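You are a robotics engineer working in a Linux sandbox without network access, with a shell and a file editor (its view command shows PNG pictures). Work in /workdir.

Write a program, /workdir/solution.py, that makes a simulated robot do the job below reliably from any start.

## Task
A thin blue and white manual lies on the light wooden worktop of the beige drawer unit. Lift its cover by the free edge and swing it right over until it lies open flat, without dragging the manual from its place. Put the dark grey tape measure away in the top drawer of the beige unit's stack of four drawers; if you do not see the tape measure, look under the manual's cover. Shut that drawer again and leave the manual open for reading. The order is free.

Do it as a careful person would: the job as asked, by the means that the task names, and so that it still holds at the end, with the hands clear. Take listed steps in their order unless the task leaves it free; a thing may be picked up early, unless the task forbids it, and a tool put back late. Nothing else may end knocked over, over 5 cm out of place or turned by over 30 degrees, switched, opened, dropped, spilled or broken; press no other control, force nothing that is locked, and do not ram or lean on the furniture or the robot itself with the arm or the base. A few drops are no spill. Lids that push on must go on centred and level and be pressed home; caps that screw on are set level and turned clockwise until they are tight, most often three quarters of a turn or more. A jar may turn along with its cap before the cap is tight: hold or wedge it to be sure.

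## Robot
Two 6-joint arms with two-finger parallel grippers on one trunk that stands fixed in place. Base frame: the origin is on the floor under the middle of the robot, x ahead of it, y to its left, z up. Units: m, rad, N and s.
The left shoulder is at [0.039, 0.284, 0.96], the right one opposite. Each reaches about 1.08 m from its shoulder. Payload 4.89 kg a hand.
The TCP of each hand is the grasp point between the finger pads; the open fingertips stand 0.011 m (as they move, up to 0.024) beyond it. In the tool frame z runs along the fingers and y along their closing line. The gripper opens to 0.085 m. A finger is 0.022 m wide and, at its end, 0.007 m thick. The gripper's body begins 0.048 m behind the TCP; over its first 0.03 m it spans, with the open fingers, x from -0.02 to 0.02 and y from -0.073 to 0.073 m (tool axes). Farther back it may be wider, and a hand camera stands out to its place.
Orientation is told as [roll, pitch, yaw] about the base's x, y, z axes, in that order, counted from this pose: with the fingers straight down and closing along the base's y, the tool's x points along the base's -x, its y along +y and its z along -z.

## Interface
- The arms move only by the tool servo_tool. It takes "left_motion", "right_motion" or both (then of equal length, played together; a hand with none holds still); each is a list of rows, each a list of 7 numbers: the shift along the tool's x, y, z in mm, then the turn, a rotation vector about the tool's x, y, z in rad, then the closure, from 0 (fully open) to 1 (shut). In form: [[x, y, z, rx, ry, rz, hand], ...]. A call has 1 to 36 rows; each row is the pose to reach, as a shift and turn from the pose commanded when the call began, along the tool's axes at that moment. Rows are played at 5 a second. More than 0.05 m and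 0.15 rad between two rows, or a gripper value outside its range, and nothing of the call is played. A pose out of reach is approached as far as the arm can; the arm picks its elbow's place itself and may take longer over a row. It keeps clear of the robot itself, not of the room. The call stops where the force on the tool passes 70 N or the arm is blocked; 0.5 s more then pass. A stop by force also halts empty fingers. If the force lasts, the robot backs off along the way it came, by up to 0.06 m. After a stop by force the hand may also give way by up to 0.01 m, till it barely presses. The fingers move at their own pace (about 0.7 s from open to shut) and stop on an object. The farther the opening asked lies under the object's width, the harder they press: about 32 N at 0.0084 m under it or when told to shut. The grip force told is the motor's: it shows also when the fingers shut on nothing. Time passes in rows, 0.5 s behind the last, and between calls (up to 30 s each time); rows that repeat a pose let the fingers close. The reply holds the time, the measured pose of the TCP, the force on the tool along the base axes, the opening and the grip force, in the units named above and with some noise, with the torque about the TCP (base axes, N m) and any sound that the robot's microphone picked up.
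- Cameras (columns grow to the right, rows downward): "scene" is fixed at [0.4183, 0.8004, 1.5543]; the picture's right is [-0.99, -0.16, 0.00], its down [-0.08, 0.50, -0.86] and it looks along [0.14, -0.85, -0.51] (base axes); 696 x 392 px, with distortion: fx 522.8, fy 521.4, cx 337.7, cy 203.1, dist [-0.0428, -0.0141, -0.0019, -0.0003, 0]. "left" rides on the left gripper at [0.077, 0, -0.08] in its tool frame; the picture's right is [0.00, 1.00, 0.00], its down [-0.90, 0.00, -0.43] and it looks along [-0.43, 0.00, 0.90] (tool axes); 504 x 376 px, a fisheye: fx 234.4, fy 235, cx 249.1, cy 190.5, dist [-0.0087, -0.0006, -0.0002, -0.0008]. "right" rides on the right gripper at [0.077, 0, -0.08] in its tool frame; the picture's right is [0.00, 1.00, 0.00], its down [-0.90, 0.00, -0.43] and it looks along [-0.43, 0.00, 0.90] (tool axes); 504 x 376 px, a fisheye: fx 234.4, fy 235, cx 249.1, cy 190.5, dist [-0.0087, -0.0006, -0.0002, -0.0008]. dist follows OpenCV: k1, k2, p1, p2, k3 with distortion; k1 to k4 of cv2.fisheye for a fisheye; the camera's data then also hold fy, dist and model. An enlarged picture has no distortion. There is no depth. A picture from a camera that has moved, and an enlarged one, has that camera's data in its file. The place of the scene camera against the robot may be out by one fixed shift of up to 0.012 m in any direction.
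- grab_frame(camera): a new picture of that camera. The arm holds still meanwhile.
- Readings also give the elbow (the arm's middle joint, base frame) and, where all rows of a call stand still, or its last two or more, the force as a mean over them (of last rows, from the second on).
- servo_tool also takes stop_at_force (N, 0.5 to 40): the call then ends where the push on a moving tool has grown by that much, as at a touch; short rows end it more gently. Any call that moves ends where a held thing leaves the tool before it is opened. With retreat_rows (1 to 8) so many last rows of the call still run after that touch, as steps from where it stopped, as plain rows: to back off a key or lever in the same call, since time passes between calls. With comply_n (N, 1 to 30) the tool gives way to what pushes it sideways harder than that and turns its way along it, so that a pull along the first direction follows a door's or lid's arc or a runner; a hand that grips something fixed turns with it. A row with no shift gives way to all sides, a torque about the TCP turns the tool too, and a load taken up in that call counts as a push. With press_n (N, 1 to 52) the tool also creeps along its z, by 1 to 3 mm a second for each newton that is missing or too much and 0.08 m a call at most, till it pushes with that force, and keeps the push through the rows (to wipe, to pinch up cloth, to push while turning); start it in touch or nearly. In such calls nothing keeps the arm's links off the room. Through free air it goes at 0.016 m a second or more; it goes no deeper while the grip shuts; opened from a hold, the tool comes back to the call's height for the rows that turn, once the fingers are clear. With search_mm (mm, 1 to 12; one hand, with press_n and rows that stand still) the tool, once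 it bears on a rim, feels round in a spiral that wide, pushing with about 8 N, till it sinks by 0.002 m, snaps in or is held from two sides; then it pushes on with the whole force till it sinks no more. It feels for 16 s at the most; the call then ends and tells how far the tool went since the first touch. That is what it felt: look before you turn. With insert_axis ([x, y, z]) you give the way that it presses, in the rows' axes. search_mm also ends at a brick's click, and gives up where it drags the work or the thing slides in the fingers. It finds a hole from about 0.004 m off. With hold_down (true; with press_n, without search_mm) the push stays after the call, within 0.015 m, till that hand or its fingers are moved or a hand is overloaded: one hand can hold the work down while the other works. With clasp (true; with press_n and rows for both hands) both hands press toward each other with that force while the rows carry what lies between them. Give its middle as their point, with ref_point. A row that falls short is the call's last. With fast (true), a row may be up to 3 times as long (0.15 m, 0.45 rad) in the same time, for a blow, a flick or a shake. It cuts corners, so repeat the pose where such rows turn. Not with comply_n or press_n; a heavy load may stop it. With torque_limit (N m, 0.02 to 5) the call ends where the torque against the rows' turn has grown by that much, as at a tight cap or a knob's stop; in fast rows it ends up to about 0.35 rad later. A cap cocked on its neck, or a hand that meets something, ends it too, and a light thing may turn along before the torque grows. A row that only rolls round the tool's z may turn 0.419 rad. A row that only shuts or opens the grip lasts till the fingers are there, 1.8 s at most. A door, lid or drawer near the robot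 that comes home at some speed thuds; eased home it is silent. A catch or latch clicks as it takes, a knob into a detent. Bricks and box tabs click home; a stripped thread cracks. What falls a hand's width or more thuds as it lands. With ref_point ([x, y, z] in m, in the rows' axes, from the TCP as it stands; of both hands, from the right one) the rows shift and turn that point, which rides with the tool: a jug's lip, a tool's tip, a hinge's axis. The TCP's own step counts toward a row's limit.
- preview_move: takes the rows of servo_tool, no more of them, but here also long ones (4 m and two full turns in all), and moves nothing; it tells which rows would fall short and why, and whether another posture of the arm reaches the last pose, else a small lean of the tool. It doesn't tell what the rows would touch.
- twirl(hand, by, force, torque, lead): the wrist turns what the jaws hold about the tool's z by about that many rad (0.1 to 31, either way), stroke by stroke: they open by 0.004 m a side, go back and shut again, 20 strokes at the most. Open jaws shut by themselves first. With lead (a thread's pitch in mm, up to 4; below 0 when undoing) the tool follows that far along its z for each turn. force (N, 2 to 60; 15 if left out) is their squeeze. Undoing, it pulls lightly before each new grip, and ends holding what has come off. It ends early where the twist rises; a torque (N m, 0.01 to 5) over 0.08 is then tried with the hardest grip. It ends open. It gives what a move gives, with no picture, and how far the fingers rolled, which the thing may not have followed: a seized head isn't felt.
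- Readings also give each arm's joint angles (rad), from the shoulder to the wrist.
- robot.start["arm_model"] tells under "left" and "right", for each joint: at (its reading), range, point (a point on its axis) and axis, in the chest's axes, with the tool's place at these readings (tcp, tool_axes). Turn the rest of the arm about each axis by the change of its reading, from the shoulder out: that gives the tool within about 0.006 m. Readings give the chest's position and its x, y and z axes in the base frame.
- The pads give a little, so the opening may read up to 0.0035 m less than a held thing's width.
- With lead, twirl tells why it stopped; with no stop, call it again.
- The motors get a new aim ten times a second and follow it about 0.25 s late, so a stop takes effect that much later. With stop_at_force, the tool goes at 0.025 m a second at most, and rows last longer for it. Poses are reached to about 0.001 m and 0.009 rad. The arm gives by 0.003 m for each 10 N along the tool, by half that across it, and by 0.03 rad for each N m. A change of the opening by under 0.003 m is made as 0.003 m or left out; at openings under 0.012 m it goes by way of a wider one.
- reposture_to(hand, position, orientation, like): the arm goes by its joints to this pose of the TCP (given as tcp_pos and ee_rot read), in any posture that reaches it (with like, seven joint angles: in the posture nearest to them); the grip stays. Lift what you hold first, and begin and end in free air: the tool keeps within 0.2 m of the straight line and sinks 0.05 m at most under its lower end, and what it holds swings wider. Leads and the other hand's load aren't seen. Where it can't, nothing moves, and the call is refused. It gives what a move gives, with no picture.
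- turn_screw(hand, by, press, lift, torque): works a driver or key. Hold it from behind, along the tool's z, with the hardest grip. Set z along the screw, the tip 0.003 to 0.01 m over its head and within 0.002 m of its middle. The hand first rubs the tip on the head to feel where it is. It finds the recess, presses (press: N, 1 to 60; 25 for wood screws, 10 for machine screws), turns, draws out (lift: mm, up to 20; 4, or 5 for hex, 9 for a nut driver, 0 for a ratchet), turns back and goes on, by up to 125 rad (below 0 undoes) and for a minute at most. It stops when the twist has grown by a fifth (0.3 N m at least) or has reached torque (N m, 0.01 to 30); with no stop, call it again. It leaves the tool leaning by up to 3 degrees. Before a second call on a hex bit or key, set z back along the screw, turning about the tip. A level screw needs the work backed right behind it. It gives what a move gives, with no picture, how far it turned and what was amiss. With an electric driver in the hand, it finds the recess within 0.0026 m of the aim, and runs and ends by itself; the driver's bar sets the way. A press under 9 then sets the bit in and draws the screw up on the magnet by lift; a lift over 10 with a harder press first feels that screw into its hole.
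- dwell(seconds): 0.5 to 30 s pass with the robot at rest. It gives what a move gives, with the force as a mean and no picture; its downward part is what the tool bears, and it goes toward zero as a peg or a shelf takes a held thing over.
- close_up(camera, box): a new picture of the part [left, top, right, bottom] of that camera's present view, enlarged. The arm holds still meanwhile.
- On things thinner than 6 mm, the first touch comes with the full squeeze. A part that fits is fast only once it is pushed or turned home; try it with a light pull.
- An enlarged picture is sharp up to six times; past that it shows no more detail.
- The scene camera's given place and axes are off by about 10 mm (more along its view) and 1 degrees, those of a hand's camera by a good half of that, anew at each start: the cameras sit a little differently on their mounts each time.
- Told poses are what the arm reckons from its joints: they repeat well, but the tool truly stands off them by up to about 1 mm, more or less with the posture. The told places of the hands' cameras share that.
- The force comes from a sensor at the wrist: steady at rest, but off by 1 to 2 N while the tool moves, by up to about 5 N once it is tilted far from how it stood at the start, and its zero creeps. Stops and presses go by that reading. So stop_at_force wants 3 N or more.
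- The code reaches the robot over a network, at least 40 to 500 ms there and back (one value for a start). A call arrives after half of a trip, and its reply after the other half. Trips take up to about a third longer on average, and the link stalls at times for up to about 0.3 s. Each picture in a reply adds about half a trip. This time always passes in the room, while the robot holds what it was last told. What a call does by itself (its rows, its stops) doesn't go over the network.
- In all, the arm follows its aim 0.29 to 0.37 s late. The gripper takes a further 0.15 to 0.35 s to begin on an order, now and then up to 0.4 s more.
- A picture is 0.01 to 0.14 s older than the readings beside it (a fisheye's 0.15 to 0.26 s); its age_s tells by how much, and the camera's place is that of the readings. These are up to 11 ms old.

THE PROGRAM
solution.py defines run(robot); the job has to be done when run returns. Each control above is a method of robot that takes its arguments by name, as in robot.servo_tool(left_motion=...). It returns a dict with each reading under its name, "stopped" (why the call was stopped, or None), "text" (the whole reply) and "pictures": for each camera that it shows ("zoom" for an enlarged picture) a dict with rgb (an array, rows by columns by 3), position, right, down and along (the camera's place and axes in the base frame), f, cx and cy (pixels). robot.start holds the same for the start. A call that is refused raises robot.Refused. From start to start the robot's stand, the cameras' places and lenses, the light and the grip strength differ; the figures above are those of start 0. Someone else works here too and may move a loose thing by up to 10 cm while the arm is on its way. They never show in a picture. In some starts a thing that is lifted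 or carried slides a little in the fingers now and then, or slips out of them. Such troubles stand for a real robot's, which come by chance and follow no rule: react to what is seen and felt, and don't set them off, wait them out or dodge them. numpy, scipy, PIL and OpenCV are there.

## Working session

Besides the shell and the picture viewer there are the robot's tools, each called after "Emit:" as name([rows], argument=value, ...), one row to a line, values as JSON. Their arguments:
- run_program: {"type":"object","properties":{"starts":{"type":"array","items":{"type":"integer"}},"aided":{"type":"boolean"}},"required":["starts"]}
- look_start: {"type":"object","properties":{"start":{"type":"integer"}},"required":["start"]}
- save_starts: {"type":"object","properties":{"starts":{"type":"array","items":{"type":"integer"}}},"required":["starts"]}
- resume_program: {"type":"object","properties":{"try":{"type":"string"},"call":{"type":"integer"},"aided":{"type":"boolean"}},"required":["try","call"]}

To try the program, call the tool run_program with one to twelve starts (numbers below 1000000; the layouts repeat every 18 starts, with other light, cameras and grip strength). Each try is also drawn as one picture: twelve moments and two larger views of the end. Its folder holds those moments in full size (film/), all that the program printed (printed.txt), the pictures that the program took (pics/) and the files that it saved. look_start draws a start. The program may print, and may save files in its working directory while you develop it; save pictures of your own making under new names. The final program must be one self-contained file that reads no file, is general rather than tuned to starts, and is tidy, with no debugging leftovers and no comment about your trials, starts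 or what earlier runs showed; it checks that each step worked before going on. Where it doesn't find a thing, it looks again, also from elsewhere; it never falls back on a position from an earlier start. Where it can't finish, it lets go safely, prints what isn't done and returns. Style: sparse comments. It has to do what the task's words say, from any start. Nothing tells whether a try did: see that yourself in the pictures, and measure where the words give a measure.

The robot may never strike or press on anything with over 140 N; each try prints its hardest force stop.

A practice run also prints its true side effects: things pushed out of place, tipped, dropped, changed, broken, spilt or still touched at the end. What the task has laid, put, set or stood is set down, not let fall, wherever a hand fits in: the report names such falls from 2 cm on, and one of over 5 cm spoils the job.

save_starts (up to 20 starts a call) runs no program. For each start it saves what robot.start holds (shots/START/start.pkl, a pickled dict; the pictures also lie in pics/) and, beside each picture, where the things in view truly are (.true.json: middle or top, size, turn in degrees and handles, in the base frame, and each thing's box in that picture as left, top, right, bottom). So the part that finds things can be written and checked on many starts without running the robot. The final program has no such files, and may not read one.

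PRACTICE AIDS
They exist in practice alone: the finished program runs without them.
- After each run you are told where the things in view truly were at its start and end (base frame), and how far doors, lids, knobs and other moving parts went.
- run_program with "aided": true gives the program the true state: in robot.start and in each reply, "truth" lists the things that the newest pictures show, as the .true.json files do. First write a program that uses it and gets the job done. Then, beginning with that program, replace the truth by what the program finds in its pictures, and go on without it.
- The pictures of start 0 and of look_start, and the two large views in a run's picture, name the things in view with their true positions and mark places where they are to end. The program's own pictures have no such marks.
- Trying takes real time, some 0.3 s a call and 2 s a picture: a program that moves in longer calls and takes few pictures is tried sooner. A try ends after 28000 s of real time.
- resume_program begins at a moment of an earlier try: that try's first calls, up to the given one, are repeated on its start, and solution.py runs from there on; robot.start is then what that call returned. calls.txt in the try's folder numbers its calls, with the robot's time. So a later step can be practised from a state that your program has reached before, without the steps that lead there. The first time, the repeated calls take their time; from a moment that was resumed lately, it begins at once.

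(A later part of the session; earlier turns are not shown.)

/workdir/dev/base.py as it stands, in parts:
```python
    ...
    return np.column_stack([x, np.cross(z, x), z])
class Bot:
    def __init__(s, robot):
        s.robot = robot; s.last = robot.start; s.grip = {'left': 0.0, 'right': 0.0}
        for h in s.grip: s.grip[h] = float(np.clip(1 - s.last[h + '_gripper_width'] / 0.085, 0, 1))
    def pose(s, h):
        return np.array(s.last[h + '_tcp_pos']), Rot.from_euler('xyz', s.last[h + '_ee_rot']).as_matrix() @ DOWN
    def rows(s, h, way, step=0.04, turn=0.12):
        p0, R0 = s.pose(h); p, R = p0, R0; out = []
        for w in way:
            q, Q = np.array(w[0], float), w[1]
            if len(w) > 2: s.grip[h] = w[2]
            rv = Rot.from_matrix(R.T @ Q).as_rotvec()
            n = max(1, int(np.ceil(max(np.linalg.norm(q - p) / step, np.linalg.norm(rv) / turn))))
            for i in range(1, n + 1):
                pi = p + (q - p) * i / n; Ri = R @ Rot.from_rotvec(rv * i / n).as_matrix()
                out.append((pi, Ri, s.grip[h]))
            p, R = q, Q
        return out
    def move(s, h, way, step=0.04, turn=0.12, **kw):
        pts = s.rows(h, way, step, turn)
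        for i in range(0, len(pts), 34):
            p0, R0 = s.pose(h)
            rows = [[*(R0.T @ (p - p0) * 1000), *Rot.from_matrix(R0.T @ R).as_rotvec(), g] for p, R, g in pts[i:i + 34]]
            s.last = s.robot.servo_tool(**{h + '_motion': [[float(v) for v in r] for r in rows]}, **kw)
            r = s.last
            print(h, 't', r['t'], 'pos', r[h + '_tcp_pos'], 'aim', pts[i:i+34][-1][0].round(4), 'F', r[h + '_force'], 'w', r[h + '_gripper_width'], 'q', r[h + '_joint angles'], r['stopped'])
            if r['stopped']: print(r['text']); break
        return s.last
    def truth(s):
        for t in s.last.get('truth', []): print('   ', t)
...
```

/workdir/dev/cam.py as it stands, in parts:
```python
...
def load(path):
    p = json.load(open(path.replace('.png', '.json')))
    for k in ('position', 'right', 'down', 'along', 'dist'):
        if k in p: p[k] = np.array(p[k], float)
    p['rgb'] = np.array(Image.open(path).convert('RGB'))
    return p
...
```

```bash
cd /workdir; grep "^right t" runs/007_start3/printed.txt | sed -n '4,16p' | cut -c1-130;  grep "^right t" runs/007_start4/printed.txt | sed -n '4,16p' | cut -c1-130
python3 - <<'EOF'
s=open('dev/base.py').read()
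s=s.replace("class Bot:","OUT = open('out.txt', 'w')\nclass Bot:")
s=s.replace("r[h + '_joint angles'], r['stopped'])","r[h + '_joint angles'], r['stopped'], r.get('heard'), file=OUT, flush=True)")
s=s.replace("if r['stopped']: print(r['text']); break","if r['stopped']: print(r['text'], r.keys(), file=OUT); break")
open('dev/base.py','w').write(s)
EOF
cat dev/base.py dev/aided.py > solution.py
```

```text
right t 50.2 pos [0.6461, -0.1606, 0.7869] aim [ 0.646 -0.16   0.787] F [-1.5, 1.6, -2.5] w 0.0312 q [0.332, 0.778, 0.0, 2.075, 1.
right t 52.5 pos [0.6771, -0.1597, 0.7873] aim [ 0.711 -0.16   0.787] F [-2.5, 1.5, -3.2] w 0.0312 q [0.311, 0.799, 0.0, 1.998, 1.
right t 53.9 pos [0.6759, -0.1599, 0.7869] aim [ 0.6756 -0.1597  0.7873] F [-0.1, 0.2, -3.4] w 0.0141 q [0.311, 0.799, 0.0, 2.002,
right t 54.8 pos [0.6744, -0.1599, 0.7866] aim [ 0.6716 -0.1597  0.7873] F [7.0, 0.8, -2.6] w 0.0141 q [0.311, 0.798, 0.0, 2.007, 
right t 55.8 pos [0.6678, -0.1601, 0.7867] aim [ 0.6676 -0.1597  0.7873] F [9.3, 1.1, -5.7] w 0.0141 q [0.314, 0.792, 0.0, 2.025, 
right t 56.8 pos [0.6632, -0.1601, 0.7868] aim [ 0.6636 -0.1597  0.7873] F [7.3, -0.4, -3.9] w 0.0141 q [0.318, 0.789, 0.0, 2.035,
right t 57.7 pos [0.6585, -0.1601, 0.787] aim [ 0.6596 -0.1597  0.7873] F [4.4, -2.9, -6.3] w 0.0141 q [0.323, 0.784, 0.0, 2.046, 
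right t 60.3 pos [0.5348, -0.1601, 0.787] aim [ 0.5356 -0.1597  0.7873] F [3.0, -4.6, -4.8] w 0.0141 q [0.449, 0.728, 0.0, 2.311, 
right t 62.5 pos [0.531, -0.1585, 0.7937] aim [ 0.5318 -0.1601  0.792 ] F [-0.7, 0.7, -3.4] w 0.0309 q [0.438, 0.536, 0.0, 2.232, 
right t 63.8 pos [0.5315, -0.1593, 0.7929] aim [ 0.5318 -0.1601  0.792 ] F [-1.9, 2.2, 0.0] w 0.0159 q [0.438, 0.538, 0.0, 2.225, 
right t 66.8 pos [0.3925, -0.1593, 0.793] aim [ 0.3915 -0.1593  0.7929] F [3.4, 1.9, -2.4] w 0.0159 q [0.702, 0.468, 0.0, 2.433, 0
right t 99.6 pos [0.6301, -0.1595, 0.7932] aim [ 0.631  -0.1595  0.7932] F [-5.5, 4.6, 2.2] w 0.0159 q [0.335, 0.625, 0.0, 2.011, 
right t 102.6 pos [0.6717, -0.1595, 0.7929] aim [ 0.691  -0.1595  0.7932] F [-5.0, 4.9, 1.0] w 0.0159 q [0.302, 0.67, 0.0, 1.909, 
right t 51.5 pos [0.6958, -0.1099, 0.7872] aim [ 0.696 -0.11   0.787] F [6.1, -2.2, 2.4] w 0.0308 q [0.396, 0.843, 0.0, 1.862, 1.1
right t 53.8 pos [0.7273, -0.1096, 0.7872] aim [ 0.761 -0.11   0.787] F [5.5, -2.5, 2.4] w 0.0308 q [0.374, 0.873, 0.0, 1.782, 1.0
right t 55.1 pos [0.7263, -0.1097, 0.7866] aim [ 0.7258 -0.1096  0.7872] F [7.7, -2.9, 2.6] w 0.014 q [0.374, 0.871, 0.0, 1.784, 1
right t 56.1 pos [0.7249, -0.1098, 0.7866] aim [ 0.7218 -0.1096  0.7872] F [15.6, -1.2, 2.8] w 0.014 q [0.375, 0.869, 0.0, 1.789, 
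right t 57.0 pos [0.7182, -0.1095, 0.787] aim [ 0.7178 -0.1096  0.7872] F [16.0, -1.7, 0.8] w 0.014 q [0.38, 0.864, 0.0, 1.806, 1.
right t 58.0 pos [0.712, -0.1095, 0.787] aim [ 0.7138 -0.1096  0.7872] F [13.4, -2.2, 1.9] w 0.014 q [0.384, 0.857, 0.0, 1.822, 1.
right t 58.9 pos [0.7095, -0.1094, 0.7867] aim [ 0.7098 -0.1096  0.7872] F [11.8, -1.9, 0.4] w 0.014 q [0.386, 0.855, 0.0, 1.827, 
right t 61.5 pos [0.5853, -0.1097, 0.7869] aim [ 0.5858 -0.1096  0.7872] F [10.4, -0.5, -5.3] w 0.014 q [0.506, 0.766, 0.0, 2.108,
right t 63.6 pos [0.5811, -0.1104, 0.7942] aim [ 0.5823 -0.1097  0.7919] F [5.0, -2.5, 2.2] w 0.0308 q [0.494, 0.623, 0.0, 2.021, 
right t 65.0 pos [0.5817, -0.1097, 0.793] aim [ 0.5823 -0.1097  0.7919] F [3.2, -5.0, 7.1] w 0.016 q [0.499, 0.628, 0.0, 2.009, 0.
right t 67.8 pos [0.4433, -0.1099, 0.7932] aim [ 0.4417 -0.1097  0.793 ] F [9.4, -3.8, 1.9] w 0.016 q [0.716, 0.538, 0.0, 2.234, 0
right t 100.4 pos [0.6805, -0.1101, 0.793] aim [ 0.681  -0.1099  0.793 ] F [0.9, -1.4, 7.6] w 0.016 q [0.4, 0.724, 0.0, 1.785, 0.6
right t 103.4 pos [0.7231, -0.1098, 0.7933] aim [ 0.741  -0.1099  0.793 ] F [2.0, -1.9, 5.9] w 0.0164 q [0.367, 0.775, 0.0, 1.672,
```

Emit:
run_program(starts=[5,6,7,8,9,10,11,12], aided=true)

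```text
start 5: the program ran to its end; ended at 101 s after 68 calls; force stops 0; side effects: none; picture: runs/008_start5/film.png
truly, at the start (base frame, m): manual cover middle [0.93, 0.139, 0.924], turned to 32.7 degrees (shut 0.0, open 178.0); beige unit top drawer middle [0.952, -0.161, 0.742], slid to 0.0 (shut 0.0, open 0.4)
truly, at the end (base frame, m): manual cover middle [0.928, 0.003, 0.888], turned to 178.0 degrees (shut 0.0, open 178.0); beige unit top drawer middle [0.952, -0.161, 0.742], slid to -0.0 (shut 0.0, open 0.4); tape measure middle [0.918, -0.279, 0.728], turned 0.0 degrees; spanner middle [0.809, -0.217, 0.716], turned -89.0 degrees; spanner middle [0.807, -0.029, 0.716], turned -88.0 degrees; spanner middle [0.845, -0.258, 0.716], turned -92.0 degrees; spanner middle [0.846, -0.045, 0.716], turned -90.0 degrees; spanner middle [0.888, -0.055, 0.716], turned -93.0 degrees; spanner middle [0.932, -0.06, 0.716], turned -91.0 degrees; spanner middle [0.978, -0.076, 0.716], turned -88.0 degrees; beige unit second drawer middle [0.954, -0.161, 0.606], slid to 0.0 (shut 0.0, open 0.4); manual middle [0.929, 0.151, 0.882], turned 90.0 degrees; spanner middle [1.03, -0.086, 0.717], turned -92.0 degrees
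truly, parts that move: manual cover turns from 0 (shut) to 178 (open) degrees: 32.7 at the start, 32.7 to 178 on the way, 178 at the end; beige unit top drawer slides from 0 (shut) to 400 (open) mm: 0 at the start, 0 to 275.9 on the way, -0 at the end; beige unit wide drawer slides from 0 (shut) to 400 (open) mm: 0 at the start, 0 to 0 on the way, 0 at the end; lower left rack third row third drawer slides from 0 (shut) to 122 (open) mm: -0 at the start, -0 to -0 on the way, -0 at the end; lower left rack second row third drawer slides from 0 (shut) to 122 (open) mm: 0 at the start, 0 to 0 on the way, 0 at the end; lower left rack top row third drawer slides from 0 (shut) to 122 (open) mm: -0 at the start, -0 to -0 on the way, -0 at the end; lower left rack bottom row third drawer slides from 0 (shut) to 122 (open) mm: 0 at the start, 0 to 0 on the way, 0 at the end; lower right rack third row first drawer slides from 0 (shut) to 122 (open) mm: -0 at the start, -0 to -0 on the way, -0 at the end
   drawer 0.273
  MOVED lifted tape measure [0.936, 0.156, 0.899] [0.937, 0.157, 0.923] 0.0 0
  MOVED placed tape measure [0.937, 0.157, 0.923] [0.633, -0.279, 0.728] 0.0 0
  MOVED shut tape measure [0.633, -0.279, 0.728] [0.918, -0.279, 0.728] 0.0 0

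start 6: the program ran to its end; ended at 114 s after 68 calls; force stops 0; side effects: none; picture: runs/008_start6/film.png
truly, at the start (base frame, m): manual cover middle [0.88, 0.139, 0.924], turned to 32.7 degrees (shut 0.0, open 178.0); beige unit top drawer middle [0.902, -0.161, 0.742], slid to 0.0 (shut 0.0, open 0.4); tape measure middle [0.888, 0.155, 0.899], turned 0.0 degrees
truly, at the end (base frame, m): manual cover middle [0.878, 0.003, 0.888], turned to 178.0 degrees (shut 0.0, open 178.0); beige unit top drawer middle [0.902, -0.161, 0.742], slid to -0.0 (shut 0.0, open 0.4); tape measure middle [0.863, -0.28, 0.728], turned 0.0 degrees; spanner middle [0.744, -0.217, 0.716], turned -88.0 degrees; spanner middle [0.742, -0.029, 0.716], turned -87.0 degrees; spanner middle [0.783, -0.258, 0.716], turned -90.0 degrees; spanner middle [0.782, -0.045, 0.716], turned -88.0 degrees; spanner middle [0.825, -0.055, 0.716], turned -92.0 degrees; spanner middle [0.869, -0.06, 0.716], turned -90.0 degrees; spanner middle [0.916, -0.076, 0.716], turned -89.0 degrees; manual middle [0.879, 0.151, 0.882], turned 90.0 degrees; beige unit second drawer middle [0.904, -0.161, 0.606], slid to 0.0 (shut 0.0, open 0.4); spanner middle [0.968, -0.086, 0.717], turned -92.0 degrees
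truly, parts that move: manual cover turns from 0 (shut) to 178 (open) degrees: 32.7 at the start, 32.7 to 178 on the way, 178 at the end; beige unit top drawer slides from 0 (shut) to 400 (open) mm: 0 at the start, 0 to 280 on the way, -0 at the end; beige unit wide drawer slides from 0 (shut) to 400 (open) mm: 0 at the start, 0 to 0 on the way, 0 at the end; lower left rack third row third drawer slides from 0 (shut) to 122 (open) mm: -0 at the start, -0 to -0 on the way, -0 at the end; lower left rack second row third drawer slides from 0 (shut) to 122 (open) mm: 0 at the start, 0 to 0 on the way, 0 at the end; lower left rack top row third drawer slides from 0 (shut) to 122 (open) mm: -0 at the start, -0 to -0 on the way, -0 at the end; lower left rack bottom row third drawer slides from 0 (shut) to 122 (open) mm: 0 at the start, 0 to 0 on the way, 0 at the end; lower right rack second row first drawer slides from 0 (shut) to 122 (open) mm: -0 at the start, -0 to -0 on the way, -0 at the end
   drawer 0.28
  MOVED lifted tape measure [0.886, 0.155, 0.899] [0.886, 0.155, 0.923] 0.0 0
  MOVED placed tape measure [0.886, 0.155, 0.923] [0.582, -0.28, 0.728] 0.0 0
  MOVED shut tape measure [0.582, -0.28, 0.728] [0.863, -0.28, 0.728] 0.0 0

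start 7: the program ran to its end; ended at 128 s after 68 calls; force stops 0; side effects: none; picture: runs/008_start7/film.png
truly, at the start (base frame, m): manual cover middle [0.93, 0.189, 0.924], turned to 32.7 degrees (shut 0.0, open 178.0); beige unit top drawer middle [0.952, -0.111, 0.742], slid to 0.0 (shut 0.0, open 0.4); tape measure middle [0.938, 0.205, 0.899], turned 0.0 degrees
truly, at the end (base frame, m): manual cover middle [0.931, 0.052, 0.888], turned to 178.0 degrees (shut 0.0, open 178.0); beige unit top drawer middle [0.952, -0.111, 0.742], slid to 0.0 (shut 0.0, open 0.4); tape measure middle [0.911, -0.23, 0.728], turned 0.0 degrees; spanner middle [0.794, -0.167, 0.716], turned -88.0 degrees; spanner middle [0.792, 0.021, 0.716], turned -87.0 degrees; spanner middle [0.833, -0.208, 0.716], turned -90.0 degrees; spanner middle [0.832, 0.005, 0.716], turned -88.0 degrees; spanner middle [0.875, -0.005, 0.716], turned -92.0 degrees; spanner middle [0.919, -0.01, 0.716], turned -90.0 degrees; spanner middle [0.966, -0.026, 0.716], turned -89.0 degrees; beige unit second drawer middle [0.954, -0.111, 0.606], slid to 0.0 (shut 0.0, open 0.4); spanner middle [1.018, -0.036, 0.717], turned -92.0 degrees; manual middle [0.931, 0.2, 0.882], turned 90.0 degrees
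truly, parts that move: manual cover turns from 0 (shut) to 178 (open) degrees: 32.7 at the start, 32.7 to 178 on the way, 178 at the end; beige unit top drawer slides from 0 (shut) to 400 (open) mm: 0 at the start, 0 to 280.1 on the way, 0 at the end; beige unit wide drawer slides from 0 (shut) to 400 (open) mm: 0 at the start, 0 to 0 on the way, 0 at the end; lower left rack third row third drawer slides from 0 (shut) to 122 (open) mm: -0 at the start, -0 to -0 on the way, -0 at the end; lower left rack second row third drawer slides from 0 (shut) to 122 (open) mm: 0 at the start, 0 to 0 on the way, 0 at the end; lower left rack top row third drawer slides from 0 (shut) to 122 (open) mm: -0 at the start, -0 to -0 on the way, -0 at the end; lower left rack bottom row third drawer slides from 0 (shut) to 122 (open) mm: 0 at the start, 0 to 0 on the way, 0 at the end; lower right rack third row first drawer slides from 0 (shut) to 122 (open) mm: -0 at the start, -0 to -0 on the way, -0 at the end
   drawer 0.28
  MOVED lifted tape measure [0.939, 0.205, 0.899] [0.939, 0.206, 0.924] 0.0 0
  MOVED placed tape measure [0.939, 0.206, 0.924] [0.631, -0.23, 0.728] 0.0 0
  MOVED shut tape measure [0.631, -0.23, 0.728] [0.911, -0.23, 0.728] 0.0 0

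start 8: the program ran to its end; ended at 103 s after 68 calls; force stops 0; side effects: none; picture: runs/008_start8/film.png
truly, at the start (base frame, m): manual cover middle [0.93, 0.139, 0.924], turned to 32.7 degrees (shut 0.0, open 178.0); beige unit top drawer middle [0.952, -0.161, 0.742], slid to 0.0 (shut 0.0, open 0.4)
truly, at the end (base frame, m): manual cover middle [0.929, 0.004, 0.888], turned to 178.0 degrees (shut 0.0, open 178.0); beige unit top drawer middle [0.952, -0.161, 0.742], slid to -0.0 (shut 0.0, open 0.4); tape measure middle [0.912, -0.28, 0.728], turned 0.0 degrees; spanner middle [0.794, -0.217, 0.716], turned -88.0 degrees; spanner middle [0.792, -0.029, 0.716], turned -87.0 degrees; spanner middle [0.833, -0.258, 0.716], turned -90.0 degrees; spanner middle [0.832, -0.045, 0.716], turned -88.0 degrees; spanner middle [0.875, -0.055, 0.716], turned -92.0 degrees; spanner middle [0.919, -0.06, 0.716], turned -90.0 degrees; spanner middle [0.966, -0.076, 0.716], turned -89.0 degrees; beige unit second drawer middle [0.954, -0.161, 0.606], slid to 0.0 (shut 0.0, open 0.4); spanner middle [1.018, -0.086, 0.717], turned -92.0 degrees; manual middle [0.93, 0.152, 0.882], turned 90.0 degrees
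truly, parts that move: manual cover turns from 0 (shut) to 178 (open) degrees: 32.7 at the start, 32.7 to 178 on the way, 178 at the end; beige unit top drawer slides from 0 (shut) to 400 (open) mm: 0 at the start, 0 to 279.6 on the way, -0 at the end; beige unit wide drawer slides from 0 (shut) to 400 (open) mm: 0 at the start, 0 to 0 on the way, 0 at the end; lower left rack third row third drawer slides from 0 (shut) to 122 (open) mm: -0 at the start, -0 to -0 on the way, -0 at the end; lower left rack second row third drawer slides from 0 (shut) to 122 (open) mm: 0 at the start, 0 to 0 on the way, 0 at the end; lower left rack top row third drawer slides from 0 (shut) to 122 (open) mm: -0 at the start, -0 to -0 on the way, -0 at the end; lower left rack bottom row third drawer slides from 0 (shut) to 122 (open) mm: 0 at the start, 0 to 0 on the way, 0 at the end; lower right rack third row first drawer slides from 0 (shut) to 122 (open) mm: -0 at the start, -0 to -0 on the way, -0 at the end
   drawer 0.2795
  MOVED lifted tape measure [0.938, 0.157, 0.899] [0.938, 0.158, 0.922] 0.0 1
  MOVED placed tape measure [0.938, 0.158, 0.922] [0.632, -0.28, 0.728] 0.0 0
  MOVED shut tape measure [0.632, -0.28, 0.728] [0.912, -0.28, 0.728] 0.0 0

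start 9: the program ran to its end; ended at 103 s after 68 calls; force stops 0; side effects: none; picture: runs/008_start9/film.png
truly, at the start (base frame, m): manual cover middle [0.88, 0.139, 0.924], turned to 32.7 degrees (shut 0.0, open 178.0); beige unit top drawer middle [0.902, -0.161, 0.742], slid to 0.0 (shut 0.0, open 0.4); tape measure middle [0.888, 0.155, 0.899], turned 0.0 degrees; manual middle [0.88, 0.15, 0.882], turned 90.0 degrees
truly, at the end (base frame, m): manual cover middle [0.881, 0.003, 0.888], turned to 178.0 degrees (shut 0.0, open 178.0); beige unit top drawer middle [0.902, -0.161, 0.742], slid to 0.0 (shut 0.0, open 0.4); tape measure middle [0.861, -0.28, 0.728], turned 0.0 degrees; spanner middle [0.744, -0.217, 0.716], turned -88.0 degrees; spanner middle [0.742, -0.029, 0.716], turned -87.0 degrees; spanner middle [0.783, -0.258, 0.716], turned -90.0 degrees; spanner middle [0.782, -0.045, 0.716], turned -88.0 degrees; spanner middle [0.825, -0.055, 0.716], turned -92.0 degrees; spanner middle [0.869, -0.06, 0.716], turned -90.0 degrees; spanner middle [0.916, -0.076, 0.716], turned -89.0 degrees; manual middle [0.881, 0.151, 0.882], turned 90.0 degrees; beige unit second drawer middle [0.904, -0.161, 0.606], slid to 0.0 (shut 0.0, open 0.4); spanner middle [0.968, -0.086, 0.717], turned -92.0 degrees
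truly, parts that move: manual cover turns from 0 (shut) to 178 (open) degrees: 32.7 at the start, 32.7 to 178 on the way, 178 at the end; beige unit top drawer slides from 0 (shut) to 400 (open) mm: 0 at the start, 0 to 280.4 on the way, 0 at the end; beige unit wide drawer slides from 0 (shut) to 400 (open) mm: 0 at the start, 0 to 0 on the way, 0 at the end; lower left rack third row third drawer slides from 0 (shut) to 122 (open) mm: -0 at the start, -0 to -0 on the way, -0 at the end; lower left rack second row third drawer slides from 0 (shut) to 122 (open) mm: 0 at the start, 0 to 0 on the way, 0 at the end; lower left rack top row third drawer slides from 0 (shut) to 122 (open) mm: -0 at the start, -0 to -0 on the way, -0 at the end; lower left rack bottom row third drawer slides from 0 (shut) to 122 (open) mm: 0 at the start, 0 to 0 on the way, 0 at the end; lower right rack third row first drawer slides from 0 (shut) to 122 (open) mm: -0 at the start, -0 to -0 on the way, -0 at the end
   drawer 0.2804
  MOVED lifted tape measure [0.888, 0.156, 0.899] [0.887, 0.156, 0.924] 0.0 0
  MOVED placed tape measure [0.887, 0.156, 0.924] [0.581, -0.28, 0.728] 0.0 0
  MOVED shut tape measure [0.581, -0.28, 0.728] [0.861, -0.28, 0.728] 0.0 0

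start 10: the program ran to its end; ended at 112 s after 68 calls; force stops 0; side effects: none; picture: runs/008_start10/film.png
truly, at the start (base frame, m): manual cover middle [0.93, 0.189, 0.924], turned to 32.7 degrees (shut 0.0, open 178.0); beige unit top drawer middle [0.952, -0.111, 0.742], slid to 0.0 (shut 0.0, open 0.4); tape measure middle [0.938, 0.205, 0.899], turned 0.0 degrees
truly, at the end (base frame, m): manual cover middle [0.931, 0.061, 0.888], turned to 178.0 degrees (shut 0.0, open 178.0); beige unit top drawer middle [0.952, -0.111, 0.742], slid to -0.0 (shut 0.0, open 0.4); tape measure middle [0.908, -0.229, 0.728], turned 0.0 degrees; spanner middle [0.794, -0.167, 0.716], turned -88.0 degrees; spanner middle [0.792, 0.021, 0.716], turned -87.0 degrees; spanner middle [0.832, 0.005, 0.716], turned -88.0 degrees; spanner middle [0.833, -0.208, 0.716], turned -90.0 degrees; spanner middle [0.875, -0.005, 0.716], turned -92.0 degrees; spanner middle [0.919, -0.01, 0.716], turned -90.0 degrees; spanner middle [0.966, -0.026, 0.716], turned -89.0 degrees; beige unit second drawer middle [0.954, -0.111, 0.606], slid to 0.0 (shut 0.0, open 0.4); spanner middle [1.018, -0.036, 0.717], turned -92.0 degrees; manual middle [0.931, 0.209, 0.882], turned 90.0 degrees
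truly, parts that move: manual cover turns from 0 (shut) to 178 (open) degrees: 32.7 at the start, 32.7 to 178 on the way, 178 at the end; beige unit top drawer slides from 0 (shut) to 400 (open) mm: 0 at the start, 0 to 279.8 on the way, -0 at the end; beige unit wide drawer slides from 0 (shut) to 400 (open) mm: 0 at the start, 0 to 0 on the way, 0 at the end; lower left rack third row third drawer slides from 0 (shut) to 122 (open) mm: -0 at the start, -0 to -0 on the way, -0 at the end; lower left rack second row third drawer slides from 0 (shut) to 122 (open) mm: 0 at the start, 0 to 0 on the way, 0 at the end; lower left rack top row third drawer slides from 0 (shut) to 122 (open) mm: -0 at the start, -0 to -0 on the way, -0 at the end; lower left rack bottom row third drawer slides from 0 (shut) to 122 (open) mm: 0 at the start, 0 to 0 on the way, 0 at the end; lower right rack third row first drawer slides from 0 (shut) to 122 (open) mm: -0 at the start, -0 to -0 on the way, -0 at the end
  MOVED low tape measure [0.938, 0.205, 0.899] [0.939, 0.213, 0.899] 0.0 0
  MOVED low manual [0.93, 0.2, 0.882] [0.931, 0.209, 0.882] 90.0 0
   drawer 0.2797
  MOVED lifted tape measure [0.939, 0.213, 0.899] [0.938, 0.213, 0.924] 0.0 0
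  MOVED placed tape measure [0.938, 0.213, 0.924] [0.628, -0.229, 0.728] 0.0 0
  MOVED shut tape measure [0.628, -0.229, 0.728] [0.908, -0.229, 0.728] 0.0 0

start 11: the program ran to its end; ended at 108 s after 68 calls; force stops 0; side effects: none; picture: runs/008_start11/film.png
truly, at the start (base frame, m): manual cover middle [0.93, 0.139, 0.924], turned to 32.7 degrees (shut 0.0, open 178.0); beige unit top drawer middle [0.952, -0.161, 0.742], slid to 0.0 (shut 0.0, open 0.4); tape measure middle [0.938, 0.155, 0.899], turned 0.0 degrees
truly, at the end (base frame, m): manual cover middle [0.928, 0.002, 0.888], turned to 178.0 degrees (shut 0.0, open 178.0); beige unit top drawer middle [0.952, -0.161, 0.742], slid to -0.0 (shut 0.0, open 0.4); tape measure middle [0.919, -0.28, 0.728], turned 0.0 degrees; spanner middle [0.809, -0.217, 0.716], turned -86.0 degrees; spanner middle [0.808, -0.029, 0.716], turned -84.0 degrees; spanner middle [0.846, -0.258, 0.716], turned -91.0 degrees; spanner middle [0.846, -0.045, 0.716], turned -89.0 degrees; spanner middle [0.888, -0.055, 0.716], turned -94.0 degrees; spanner middle [0.93, -0.06, 0.716], turned -90.0 degrees; spanner middle [0.979, -0.076, 0.716], turned -89.0 degrees; beige unit second drawer middle [0.954, -0.161, 0.606], slid to 0.0 (shut 0.0, open 0.4); manual middle [0.93, 0.15, 0.882], turned 90.0 degrees; spanner middle [1.032, -0.086, 0.717], turned -93.0 degrees
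truly, parts that move: manual cover turns from 0 (shut) to 178 (open) degrees: 32.7 at the start, 32.7 to 178 on the way, 178 at the end; beige unit top drawer slides from 0 (shut) to 400 (open) mm: 0 at the start, 0 to 276.6 on the way, -0 at the end; beige unit wide drawer slides from 0 (shut) to 400 (open) mm: 0 at the start, 0 to 0 on the way, 0 at the end; lower left rack third row third drawer slides from 0 (shut) to 122 (open) mm: -0 at the start, -0 to -0 on the way, -0 at the end; lower left rack second row third drawer slides from 0 (shut) to 122 (open) mm: 0 at the start, 0 to 0 on the way, 0 at the end; lower left rack top row third drawer slides from 0 (shut) to 122 (open) mm: -0 at the start, -0 to -0 on the way, -0 at the end; lower left rack bottom row third drawer slides from 0 (shut) to 122 (open) mm: 0 at the start, 0 to 0 on the way, 0 at the end; lower right rack third row first drawer slides from 0 (shut) to 122 (open) mm: -0 at the start, -0 to -0 on the way, -0 at the end
   drawer 0.2735
  MOVED lifted tape measure [0.937, 0.154, 0.899] [0.937, 0.154, 0.924] -1.0 0
  MOVED placed tape measure [0.937, 0.154, 0.924] [0.631, -0.28, 0.728] 0.0 0
  MOVED shut tape measure [0.631, -0.28, 0.728] [0.919, -0.28, 0.728] 0.0 0

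start 12: the program ran to its end; ended at 101 s after 68 calls; force stops 0; side effects: none; picture: runs/008_start12/film.png
truly, at the start (base frame, m): manual cover middle [0.88, 0.139, 0.924], turned to 32.7 degrees (shut 0.0, open 178.0); beige unit top drawer middle [0.902, -0.161, 0.742], slid to 0.0 (shut 0.0, open 0.4); tape measure middle [0.888, 0.155, 0.899], turned 0.0 degrees
truly, at the end (base frame, m): manual cover middle [0.879, 0.004, 0.888], turned to 178.0 degrees (shut 0.0, open 178.0); beige unit top drawer middle [0.902, -0.161, 0.742], slid to -0.0 (shut 0.0, open 0.4); tape measure middle [0.861, -0.28, 0.728], turned 0.0 degrees; spanner middle [0.744, -0.217, 0.716], turned -88.0 degrees; spanner middle [0.742, -0.029, 0.716], turned -87.0 degrees; spanner middle [0.783, -0.258, 0.716], turned -90.0 degrees; spanner middle [0.782, -0.045, 0.716], turned -88.0 degrees; spanner middle [0.825, -0.055, 0.716], turned -92.0 degrees; spanner middle [0.869, -0.06, 0.716], turned -90.0 degrees; spanner middle [0.916, -0.076, 0.716], turned -89.0 degrees; manual middle [0.879, 0.151, 0.882], turned 90.0 degrees; beige unit second drawer middle [0.904, -0.161, 0.606], slid to 0.0 (shut 0.0, open 0.4); spanner middle [0.968, -0.086, 0.717], turned -92.0 degrees
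truly, parts that move: manual cover turns from 0 (shut) to 178 (open) degrees: 32.7 at the start, 32.6 to 178 on the way, 178 at the end; beige unit top drawer slides from 0 (shut) to 400 (open) mm: 0 at the start, 0 to 279.4 on the way, -0 at the end; beige unit wide drawer slides from 0 (shut) to 400 (open) mm: 0 at the start, 0 to 0 on the way, 0 at the end; lower left rack third row third drawer slides from 0 (shut) to 122 (open) mm: -0 at the start, -0 to -0 on the way, -0 at the end; lower left rack second row third drawer slides from 0 (shut) to 122 (open) mm: 0 at the start, 0 to 0 on the way, 0 at the end; lower left rack top row third drawer slides from 0 (shut) to 122 (open) mm: -0 at the start, -0 to -0 on the way, -0 at the end; lower left rack bottom row third drawer slides from 0 (shut) to 122 (open) mm: 0 at the start, 0 to 0 on the way, 0 at the end; lower right rack third row first drawer slides from 0 (shut) to 122 (open) mm: -0 at the start, -0 to -0 on the way, -0 at the end
   drawer 0.2792
  MOVED lifted tape measure [0.886, 0.156, 0.899] [0.887, 0.157, 0.924] 0.0 1
  MOVED placed tape measure [0.887, 0.157, 0.924] [0.582, -0.28, 0.728] 0.0 0
  MOVED shut tape measure [0.582, -0.28, 0.728] [0.861, -0.28, 0.728] 0.0 0
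```

```bash
cd /workdir; grep -h "^right t\|heard" runs/008_start5/out.txt | sed -n '5,22p' | cut -c1-200; echo; grep -h "^right t\|heard" runs/008_start11/out.txt | sed -n '5,22p' | cut -c1-200; echo; grep "^left t" runs/008_start10/out.txt | sed -n '5,12p' | cut -c1-200; grep dict_keys runs/008_start10/out.txt | tail -1
```

```text
right t 51.0 pos [0.7271, -0.1602, 0.787] aim [ 0.761 -0.16   0.787] F [-1.3, 1.5, -1.6] w 0.0309 q [0.274, 0.841, 0.0, 1.873, 1.147, -1.841, 1.569] stopped in row 2 (right hand): the force on the too
right t 52.3 pos [0.7265, -0.1596, 0.7867] aim [ 0.7256 -0.1602  0.787 ] F [0.1, 1.0, -1.3] w 0.0141 q [0.279, 0.84, 0.0, 1.869, 1.133, -1.855, 1.573] None None
right t 53.2 pos [0.7253, -0.16, 0.7866] aim [ 0.7216 -0.1602  0.787 ] F [12.4, 5.3, -1.8] w 0.0141 q [0.276, 0.838, 0.0, 1.878, 1.143, -1.843, 1.571] None None
right t 54.2 pos [0.7214, -0.1601, 0.7866] aim [ 0.7176 -0.1602  0.787 ] F [21.6, 5.2, -4.5] w 0.0141 q [0.279, 0.833, 0.0, 1.887, 1.145, -1.85, 1.573] None None
right t 55.1 pos [0.7115, -0.1608, 0.7868] aim [ 0.7136 -0.1602  0.787 ] F [14.5, 3.6, -4.6] w 0.0141 q [0.284, 0.826, 0.0, 1.916, 1.168, -1.854, 1.571] None None
right t 56.1 pos [0.7068, -0.1606, 0.7867] aim [ 0.7096 -0.1602  0.787 ] F [9.3, 1.4, -3.6] w 0.0141 q [0.29, 0.824, 0.0, 1.925, 1.182, -1.862, 1.571] None None
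right t 58.6 pos [0.5826, -0.1607, 0.7867] aim [ 0.5856 -0.1602  0.787 ] F [3.1, -0.7, -1.5] w 0.0141 q [0.391, 0.75, 0.0, 2.217, 1.403, -1.967, 1.567] None None
right t 60.9 pos [0.5788, -0.1599, 0.7932] aim [ 0.5796 -0.1607  0.7917] F [0.0, 0.5, -2.1] w 0.0309 q [0.379, 0.572, 0.0, 2.131, 0.798, -1.925, 1.691] None None
right t 62.2 pos [0.5806, -0.1602, 0.7934] aim [ 0.5796 -0.1607  0.7917] F [-2.3, 0.5, 5.6] w 0.0147 q [0.38, 0.578, 0.0, 2.126, 0.803, -1.934, 1.691] None None
right t 65.1 pos [0.4421, -0.1604, 0.7938] aim [ 0.4406 -0.1602  0.7934] F [3.4, 2.9, 1.2] w 0.0147 q [0.578, 0.475, 0.0, 2.381, 0.915, -2.114, 1.77] None None
right t 96.9 pos [0.6801, -0.1612, 0.7915] aim [ 0.681  -0.1612  0.7921] F [-4.5, 1.6, -1.5] w 0.0 q [0.295, 0.681, 0.0, 1.887, 0.668, -1.847, 1.667] None None
right t 99.6 pos [0.7131, -0.1612, 0.792] aim [ 0.741  -0.1612  0.7921] F [-1.2, 0.9, -1.9] w 0.0 q [0.276, 0.719, 0.0, 1.796, 0.613, -1.831, 1.66] stopped in row 2 (right hand): the force on the tool
heard: thud
stopped in row 2 (right hand): the force on the tool changed by as much as was asked; the commanded pose now lies on the row's line, as far along as the tool got dict_keys(['stopped', 'text', 't', 'le
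right t 101.3 pos [0.5931, -0.1615, 0.792] aim [ 0.5931 -0.1612  0.792 ] F [0.0, 1.6, -1.2] w 0.0309 q [0.363, 0.59, 0.0, 2.1, 0.787, -1.916, 1.684] None None

right t 53.2 pos [0.7272, -0.1595, 0.7875] aim [ 0.761 -0.16   0.787] F [0.0, -3.1, 1.2] w 0.0303 q [0.278, 0.841, 0.0, 1.869, 1.143, -1.85, 1.573] stopped in row 2 (right hand): the force on the tool
right t 55.5 pos [0.7259, -0.1594, 0.7863] aim [ 0.7257 -0.1595  0.7875] F [1.0, -2.3, -0.9] w 0.0141 q [0.278, 0.838, 0.0, 1.873, 1.136, -1.847, 1.571] None None
right t 56.5 pos [0.7253, -0.1595, 0.7865] aim [ 0.7217 -0.1595  0.7875] F [10.8, 0.2, -6.3] w 0.0141 q [0.278, 0.836, 0.0, 1.876, 1.136, -1.847, 1.571] None None
right t 57.5 pos [0.7222, -0.1597, 0.7866] aim [ 0.7177 -0.1595  0.7875] F [22.2, -1.2, -12.2] w 0.0141 q [0.279, 0.834, 0.0, 1.887, 1.15, -1.848, 1.569] None None
right t 58.5 pos [0.7102, -0.1601, 0.7863] aim [ 0.7137 -0.1595  0.7875] F [14.0, -2.1, -12.5] w 0.0141 q [0.286, 0.824, 0.0, 1.918, 1.168, -1.854, 1.569] None None
right t 59.5 pos [0.7088, -0.1597, 0.7867] aim [ 0.7097 -0.1595  0.7875] F [12.9, -3.9, -13.4] w 0.0141 q [0.29, 0.824, 0.0, 1.918, 1.168, -1.866, 1.571] None None
right t 62.1 pos [0.5826, -0.1597, 0.7865] aim [ 0.5857 -0.1595  0.7875] F [5.1, -6.2, -16.2] w 0.0141 q [0.394, 0.747, 0.0, 2.215, 1.393, -1.972, 1.569] None None
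right t 65.6 pos [0.5788, -0.1583, 0.7949] aim [ 0.5796 -0.1597  0.7915] F [0.6, -2.3, 0.9] w 0.0307 q [0.382, 0.574, 0.0, 2.136, 0.826, -1.927, 1.689] None None
right t 67.0 pos [0.5797, -0.1599, 0.7932] aim [ 0.5796 -0.1597  0.7915] F [-1.0, -3.5, 7.0] w 0.0148 q [0.382, 0.578, 0.0, 2.126, 0.801, -1.937, 1.691] None None
right t 70.0 pos [0.4418, -0.1597, 0.7935] aim [ 0.4397 -0.1599  0.7932] F [4.4, -1.8, 5.2] w 0.0148 q [0.586, 0.48, 0.0, 2.377, 0.916, -2.129, 1.77] None None
right t 102.7 pos [0.68, -0.1599, 0.7924] aim [ 0.681  -0.1603  0.7925] F [-2.9, -1.3, 1.3] w 0.0 q [0.298, 0.679, 0.0, 1.881, 0.656, -1.854, 1.67] None None
right t 105.6 pos [0.7128, -0.1607, 0.7927] aim [ 0.741  -0.1603  0.7925] F [-2.2, -2.5, 1.7] w 0.0 q [0.278, 0.719, 0.0, 1.796, 0.62, -1.836, 1.656] stopped in row 2 (right hand): the force on the to
heard: thud
stopped in row 2 (right hand): the force on the tool changed by as much as was asked; the commanded pose now lies on the row's line, as far along as the tool got dict_keys(['stopped', 'text', 't', 'le
right t 107.4 pos [0.5931, -0.1608, 0.793] aim [ 0.5928 -0.1607  0.7927] F [0.7, -2.9, 1.7] w 0.0307 q [0.365, 0.588, 0.0, 2.1, 0.787, -1.916, 1.686] None None

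left t 14.9 pos [0.8497, 0.294, 0.9922] aim [0.85   0.2943 0.992 ] F [0.2, 2.2, 0.9] w 0.0427 q [-0.276, 0.663, 0.0, 1.567, 2.768, 0.581, 0.311] None None
left t 17.0 pos [0.8811, 0.2492, 0.9628] aim [0.88   0.2489 0.9629] F [0.1, 2.5, 1.1] w 0.0427 q [-0.201, 0.782, 0.0, 1.459, 2.873, 0.623, 0.422] None None
left t 19.9 pos [0.8797, 0.2489, 0.9628] aim [0.88   0.2489 0.9629] F [0.6, 2.7, 0.7] w 0.0019 q [-0.201, 0.782, 0.0, 1.464, 2.885, 0.62, 0.428] None None
left t 25.2 pos [0.88, 0.0533, 1.0114] aim [0.88   0.053  1.0104] F [0.5, 0.1, 0.7] w 0.0019 q [0.433, 0.965, 0.0, 0.712, 2.019, 2.217, 0.178] None None
left t 30.9 pos [0.8804, 0.0206, 0.9223] aim [0.88   0.0209 0.9227] F [1.0, -0.2, -0.2] w 0.0852 q [0.469, 1.079, 0.0, 0.721, 2.126, 2.232, 0.206] None None
left t 33.0 pos [0.8802, -0.0039, 0.9227] aim [ 0.88   -0.0041  0.9227] F [0.7, 0.0, -0.5] w 0.0852 q [0.494, 1.131, 0.0, 0.613, 2.047, 2.238, 0.25] None None
left t 35.4 pos [0.8195, 0.1763, 1.0839] aim [0.82  0.176 1.084] F [0.8, -0.1, -0.4] w 0.0852 q [0.154, 0.592, 0.0, 1.031, 1.885, 1.609, 0.15] None None
left t 74.5 pos [0.6409, -0.16, 1.0199] aim [ 0.641 -0.16   1.02 ] F [0.1, 0.2, 0.1] w 0.0852 q [0.621, 0.848, 0.0, 0.668, 1.517, 1.573, 0.618] None None
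stopped in row 2 (right hand): the force on the tool changed by as much as was asked; the commanded pose now lies on the row's line, as far along as the tool got dict_keys(['stopped', 'text', 't', 'left_tcp_pos', 'left_ee_rot', 'left_force', 'left_moment', 'left_gripper_width', 'left_gripper_force', 'left_joint angles', 'left_elbow', 'right_tcp_pos', 'right_ee_rot', 'right_force', 'right_moment', 'right_gripper_width', 'right_gripper_force', 'right_joint angles', 'right_elbow', "right joints allow a turn about the tool's z of", 'chest position', 'chest axes', 'heard', 'stopped in row 2 (right hand)', 'truth', 'pictures'])
```

```bash
cd /workdir; cat > dev/logs.py <<'EOF'
import pickle, glob, numpy as np
from PIL import Image, ImageDraw
def logs(pat='/workdir/runs/00[678]_start*'):
    out = {}
    for d in glob.glob(pat):
        try: out[int(d.split('start')[1])] = pickle.load(open(d + '/log.pkl', 'rb'))
        except Exception as e: pass
    return dict(sorted(out.items()))
def pick(L, tag, zoom=False):
    for t, c, p, tr in L:
        if t == tag and (c == 'zoom') == zoom: return p, tr
    return None, None
def sheet(ims, cols, out='/workdir/view/m.png', size=None, labels=None):
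    ims = [Image.fromarray(np.ascontiguousarray(i)).convert('RGB') for i in ims]
    if size:
        ims = [i.resize((int(i.width * min(size[0] / i.width, size[1] / i.height)), int(i.height * min(size[0] / i.width, size[1] / i.height))), Image.LANCZOS) for i in ims]
    w = max(i.width for i in ims); h = max(i.height for i in ims)
    W = Image.new('RGB', (w * cols, h * ((len(ims) + cols - 1) // cols)))
    for k, i in enumerate(ims):
        W.paste(i, (k % cols * w, k // cols * h))
        if labels: ImageDraw.Draw(W).text((k % cols * w + 3, k // cols * h + 3), str(labels[k]), fill='red')
    W.save(out)
EOF
cd dev; python3 -c "
from logs import *
L=logs()[7]
sheet([p['rgb'] for t,c,p,tr in L],6,size=(330,260),labels=[t for t,c,p,tr in L])"
```

```text
(no output)
```

View /workdir/view/m.png

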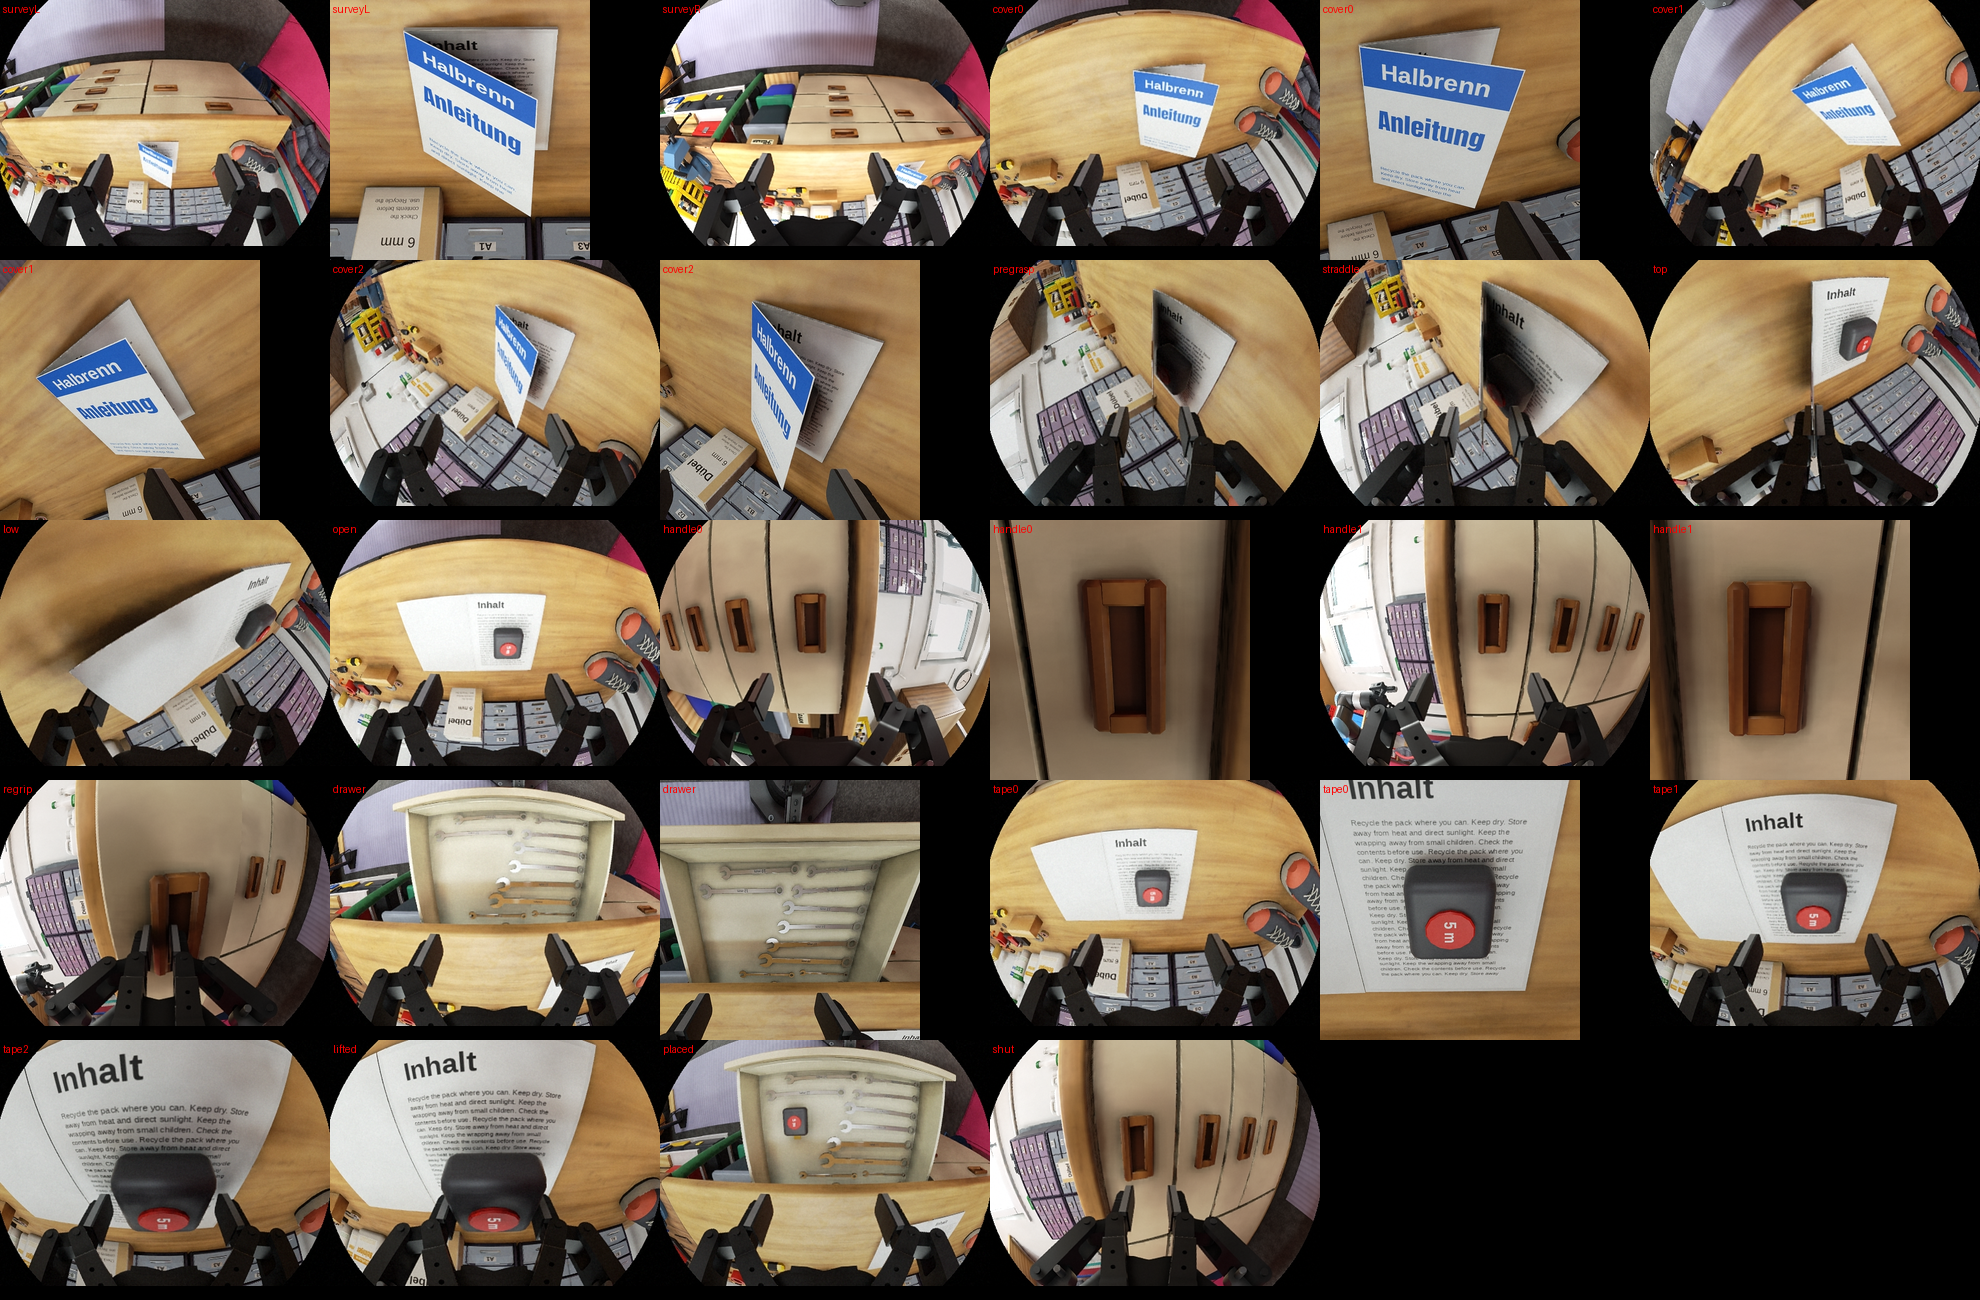

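```bash
cd /workdir/dev; python3 -c "
from logs import *
A=logs(); ims=[];lab=[]
for s in (3,4,5,6,8,9,10,11,12):
    for tag,z in (('surveyR',0),('cover0',1),('cover2',1),('open',0),('handle1',1),('drawer',0)):
        ims.append(pick(A[s],tag,z)[0]['rgb']); lab.append(s)
sheet(ims,6,size=(290,216),labels=lab)"
```

```text
(no output)
```

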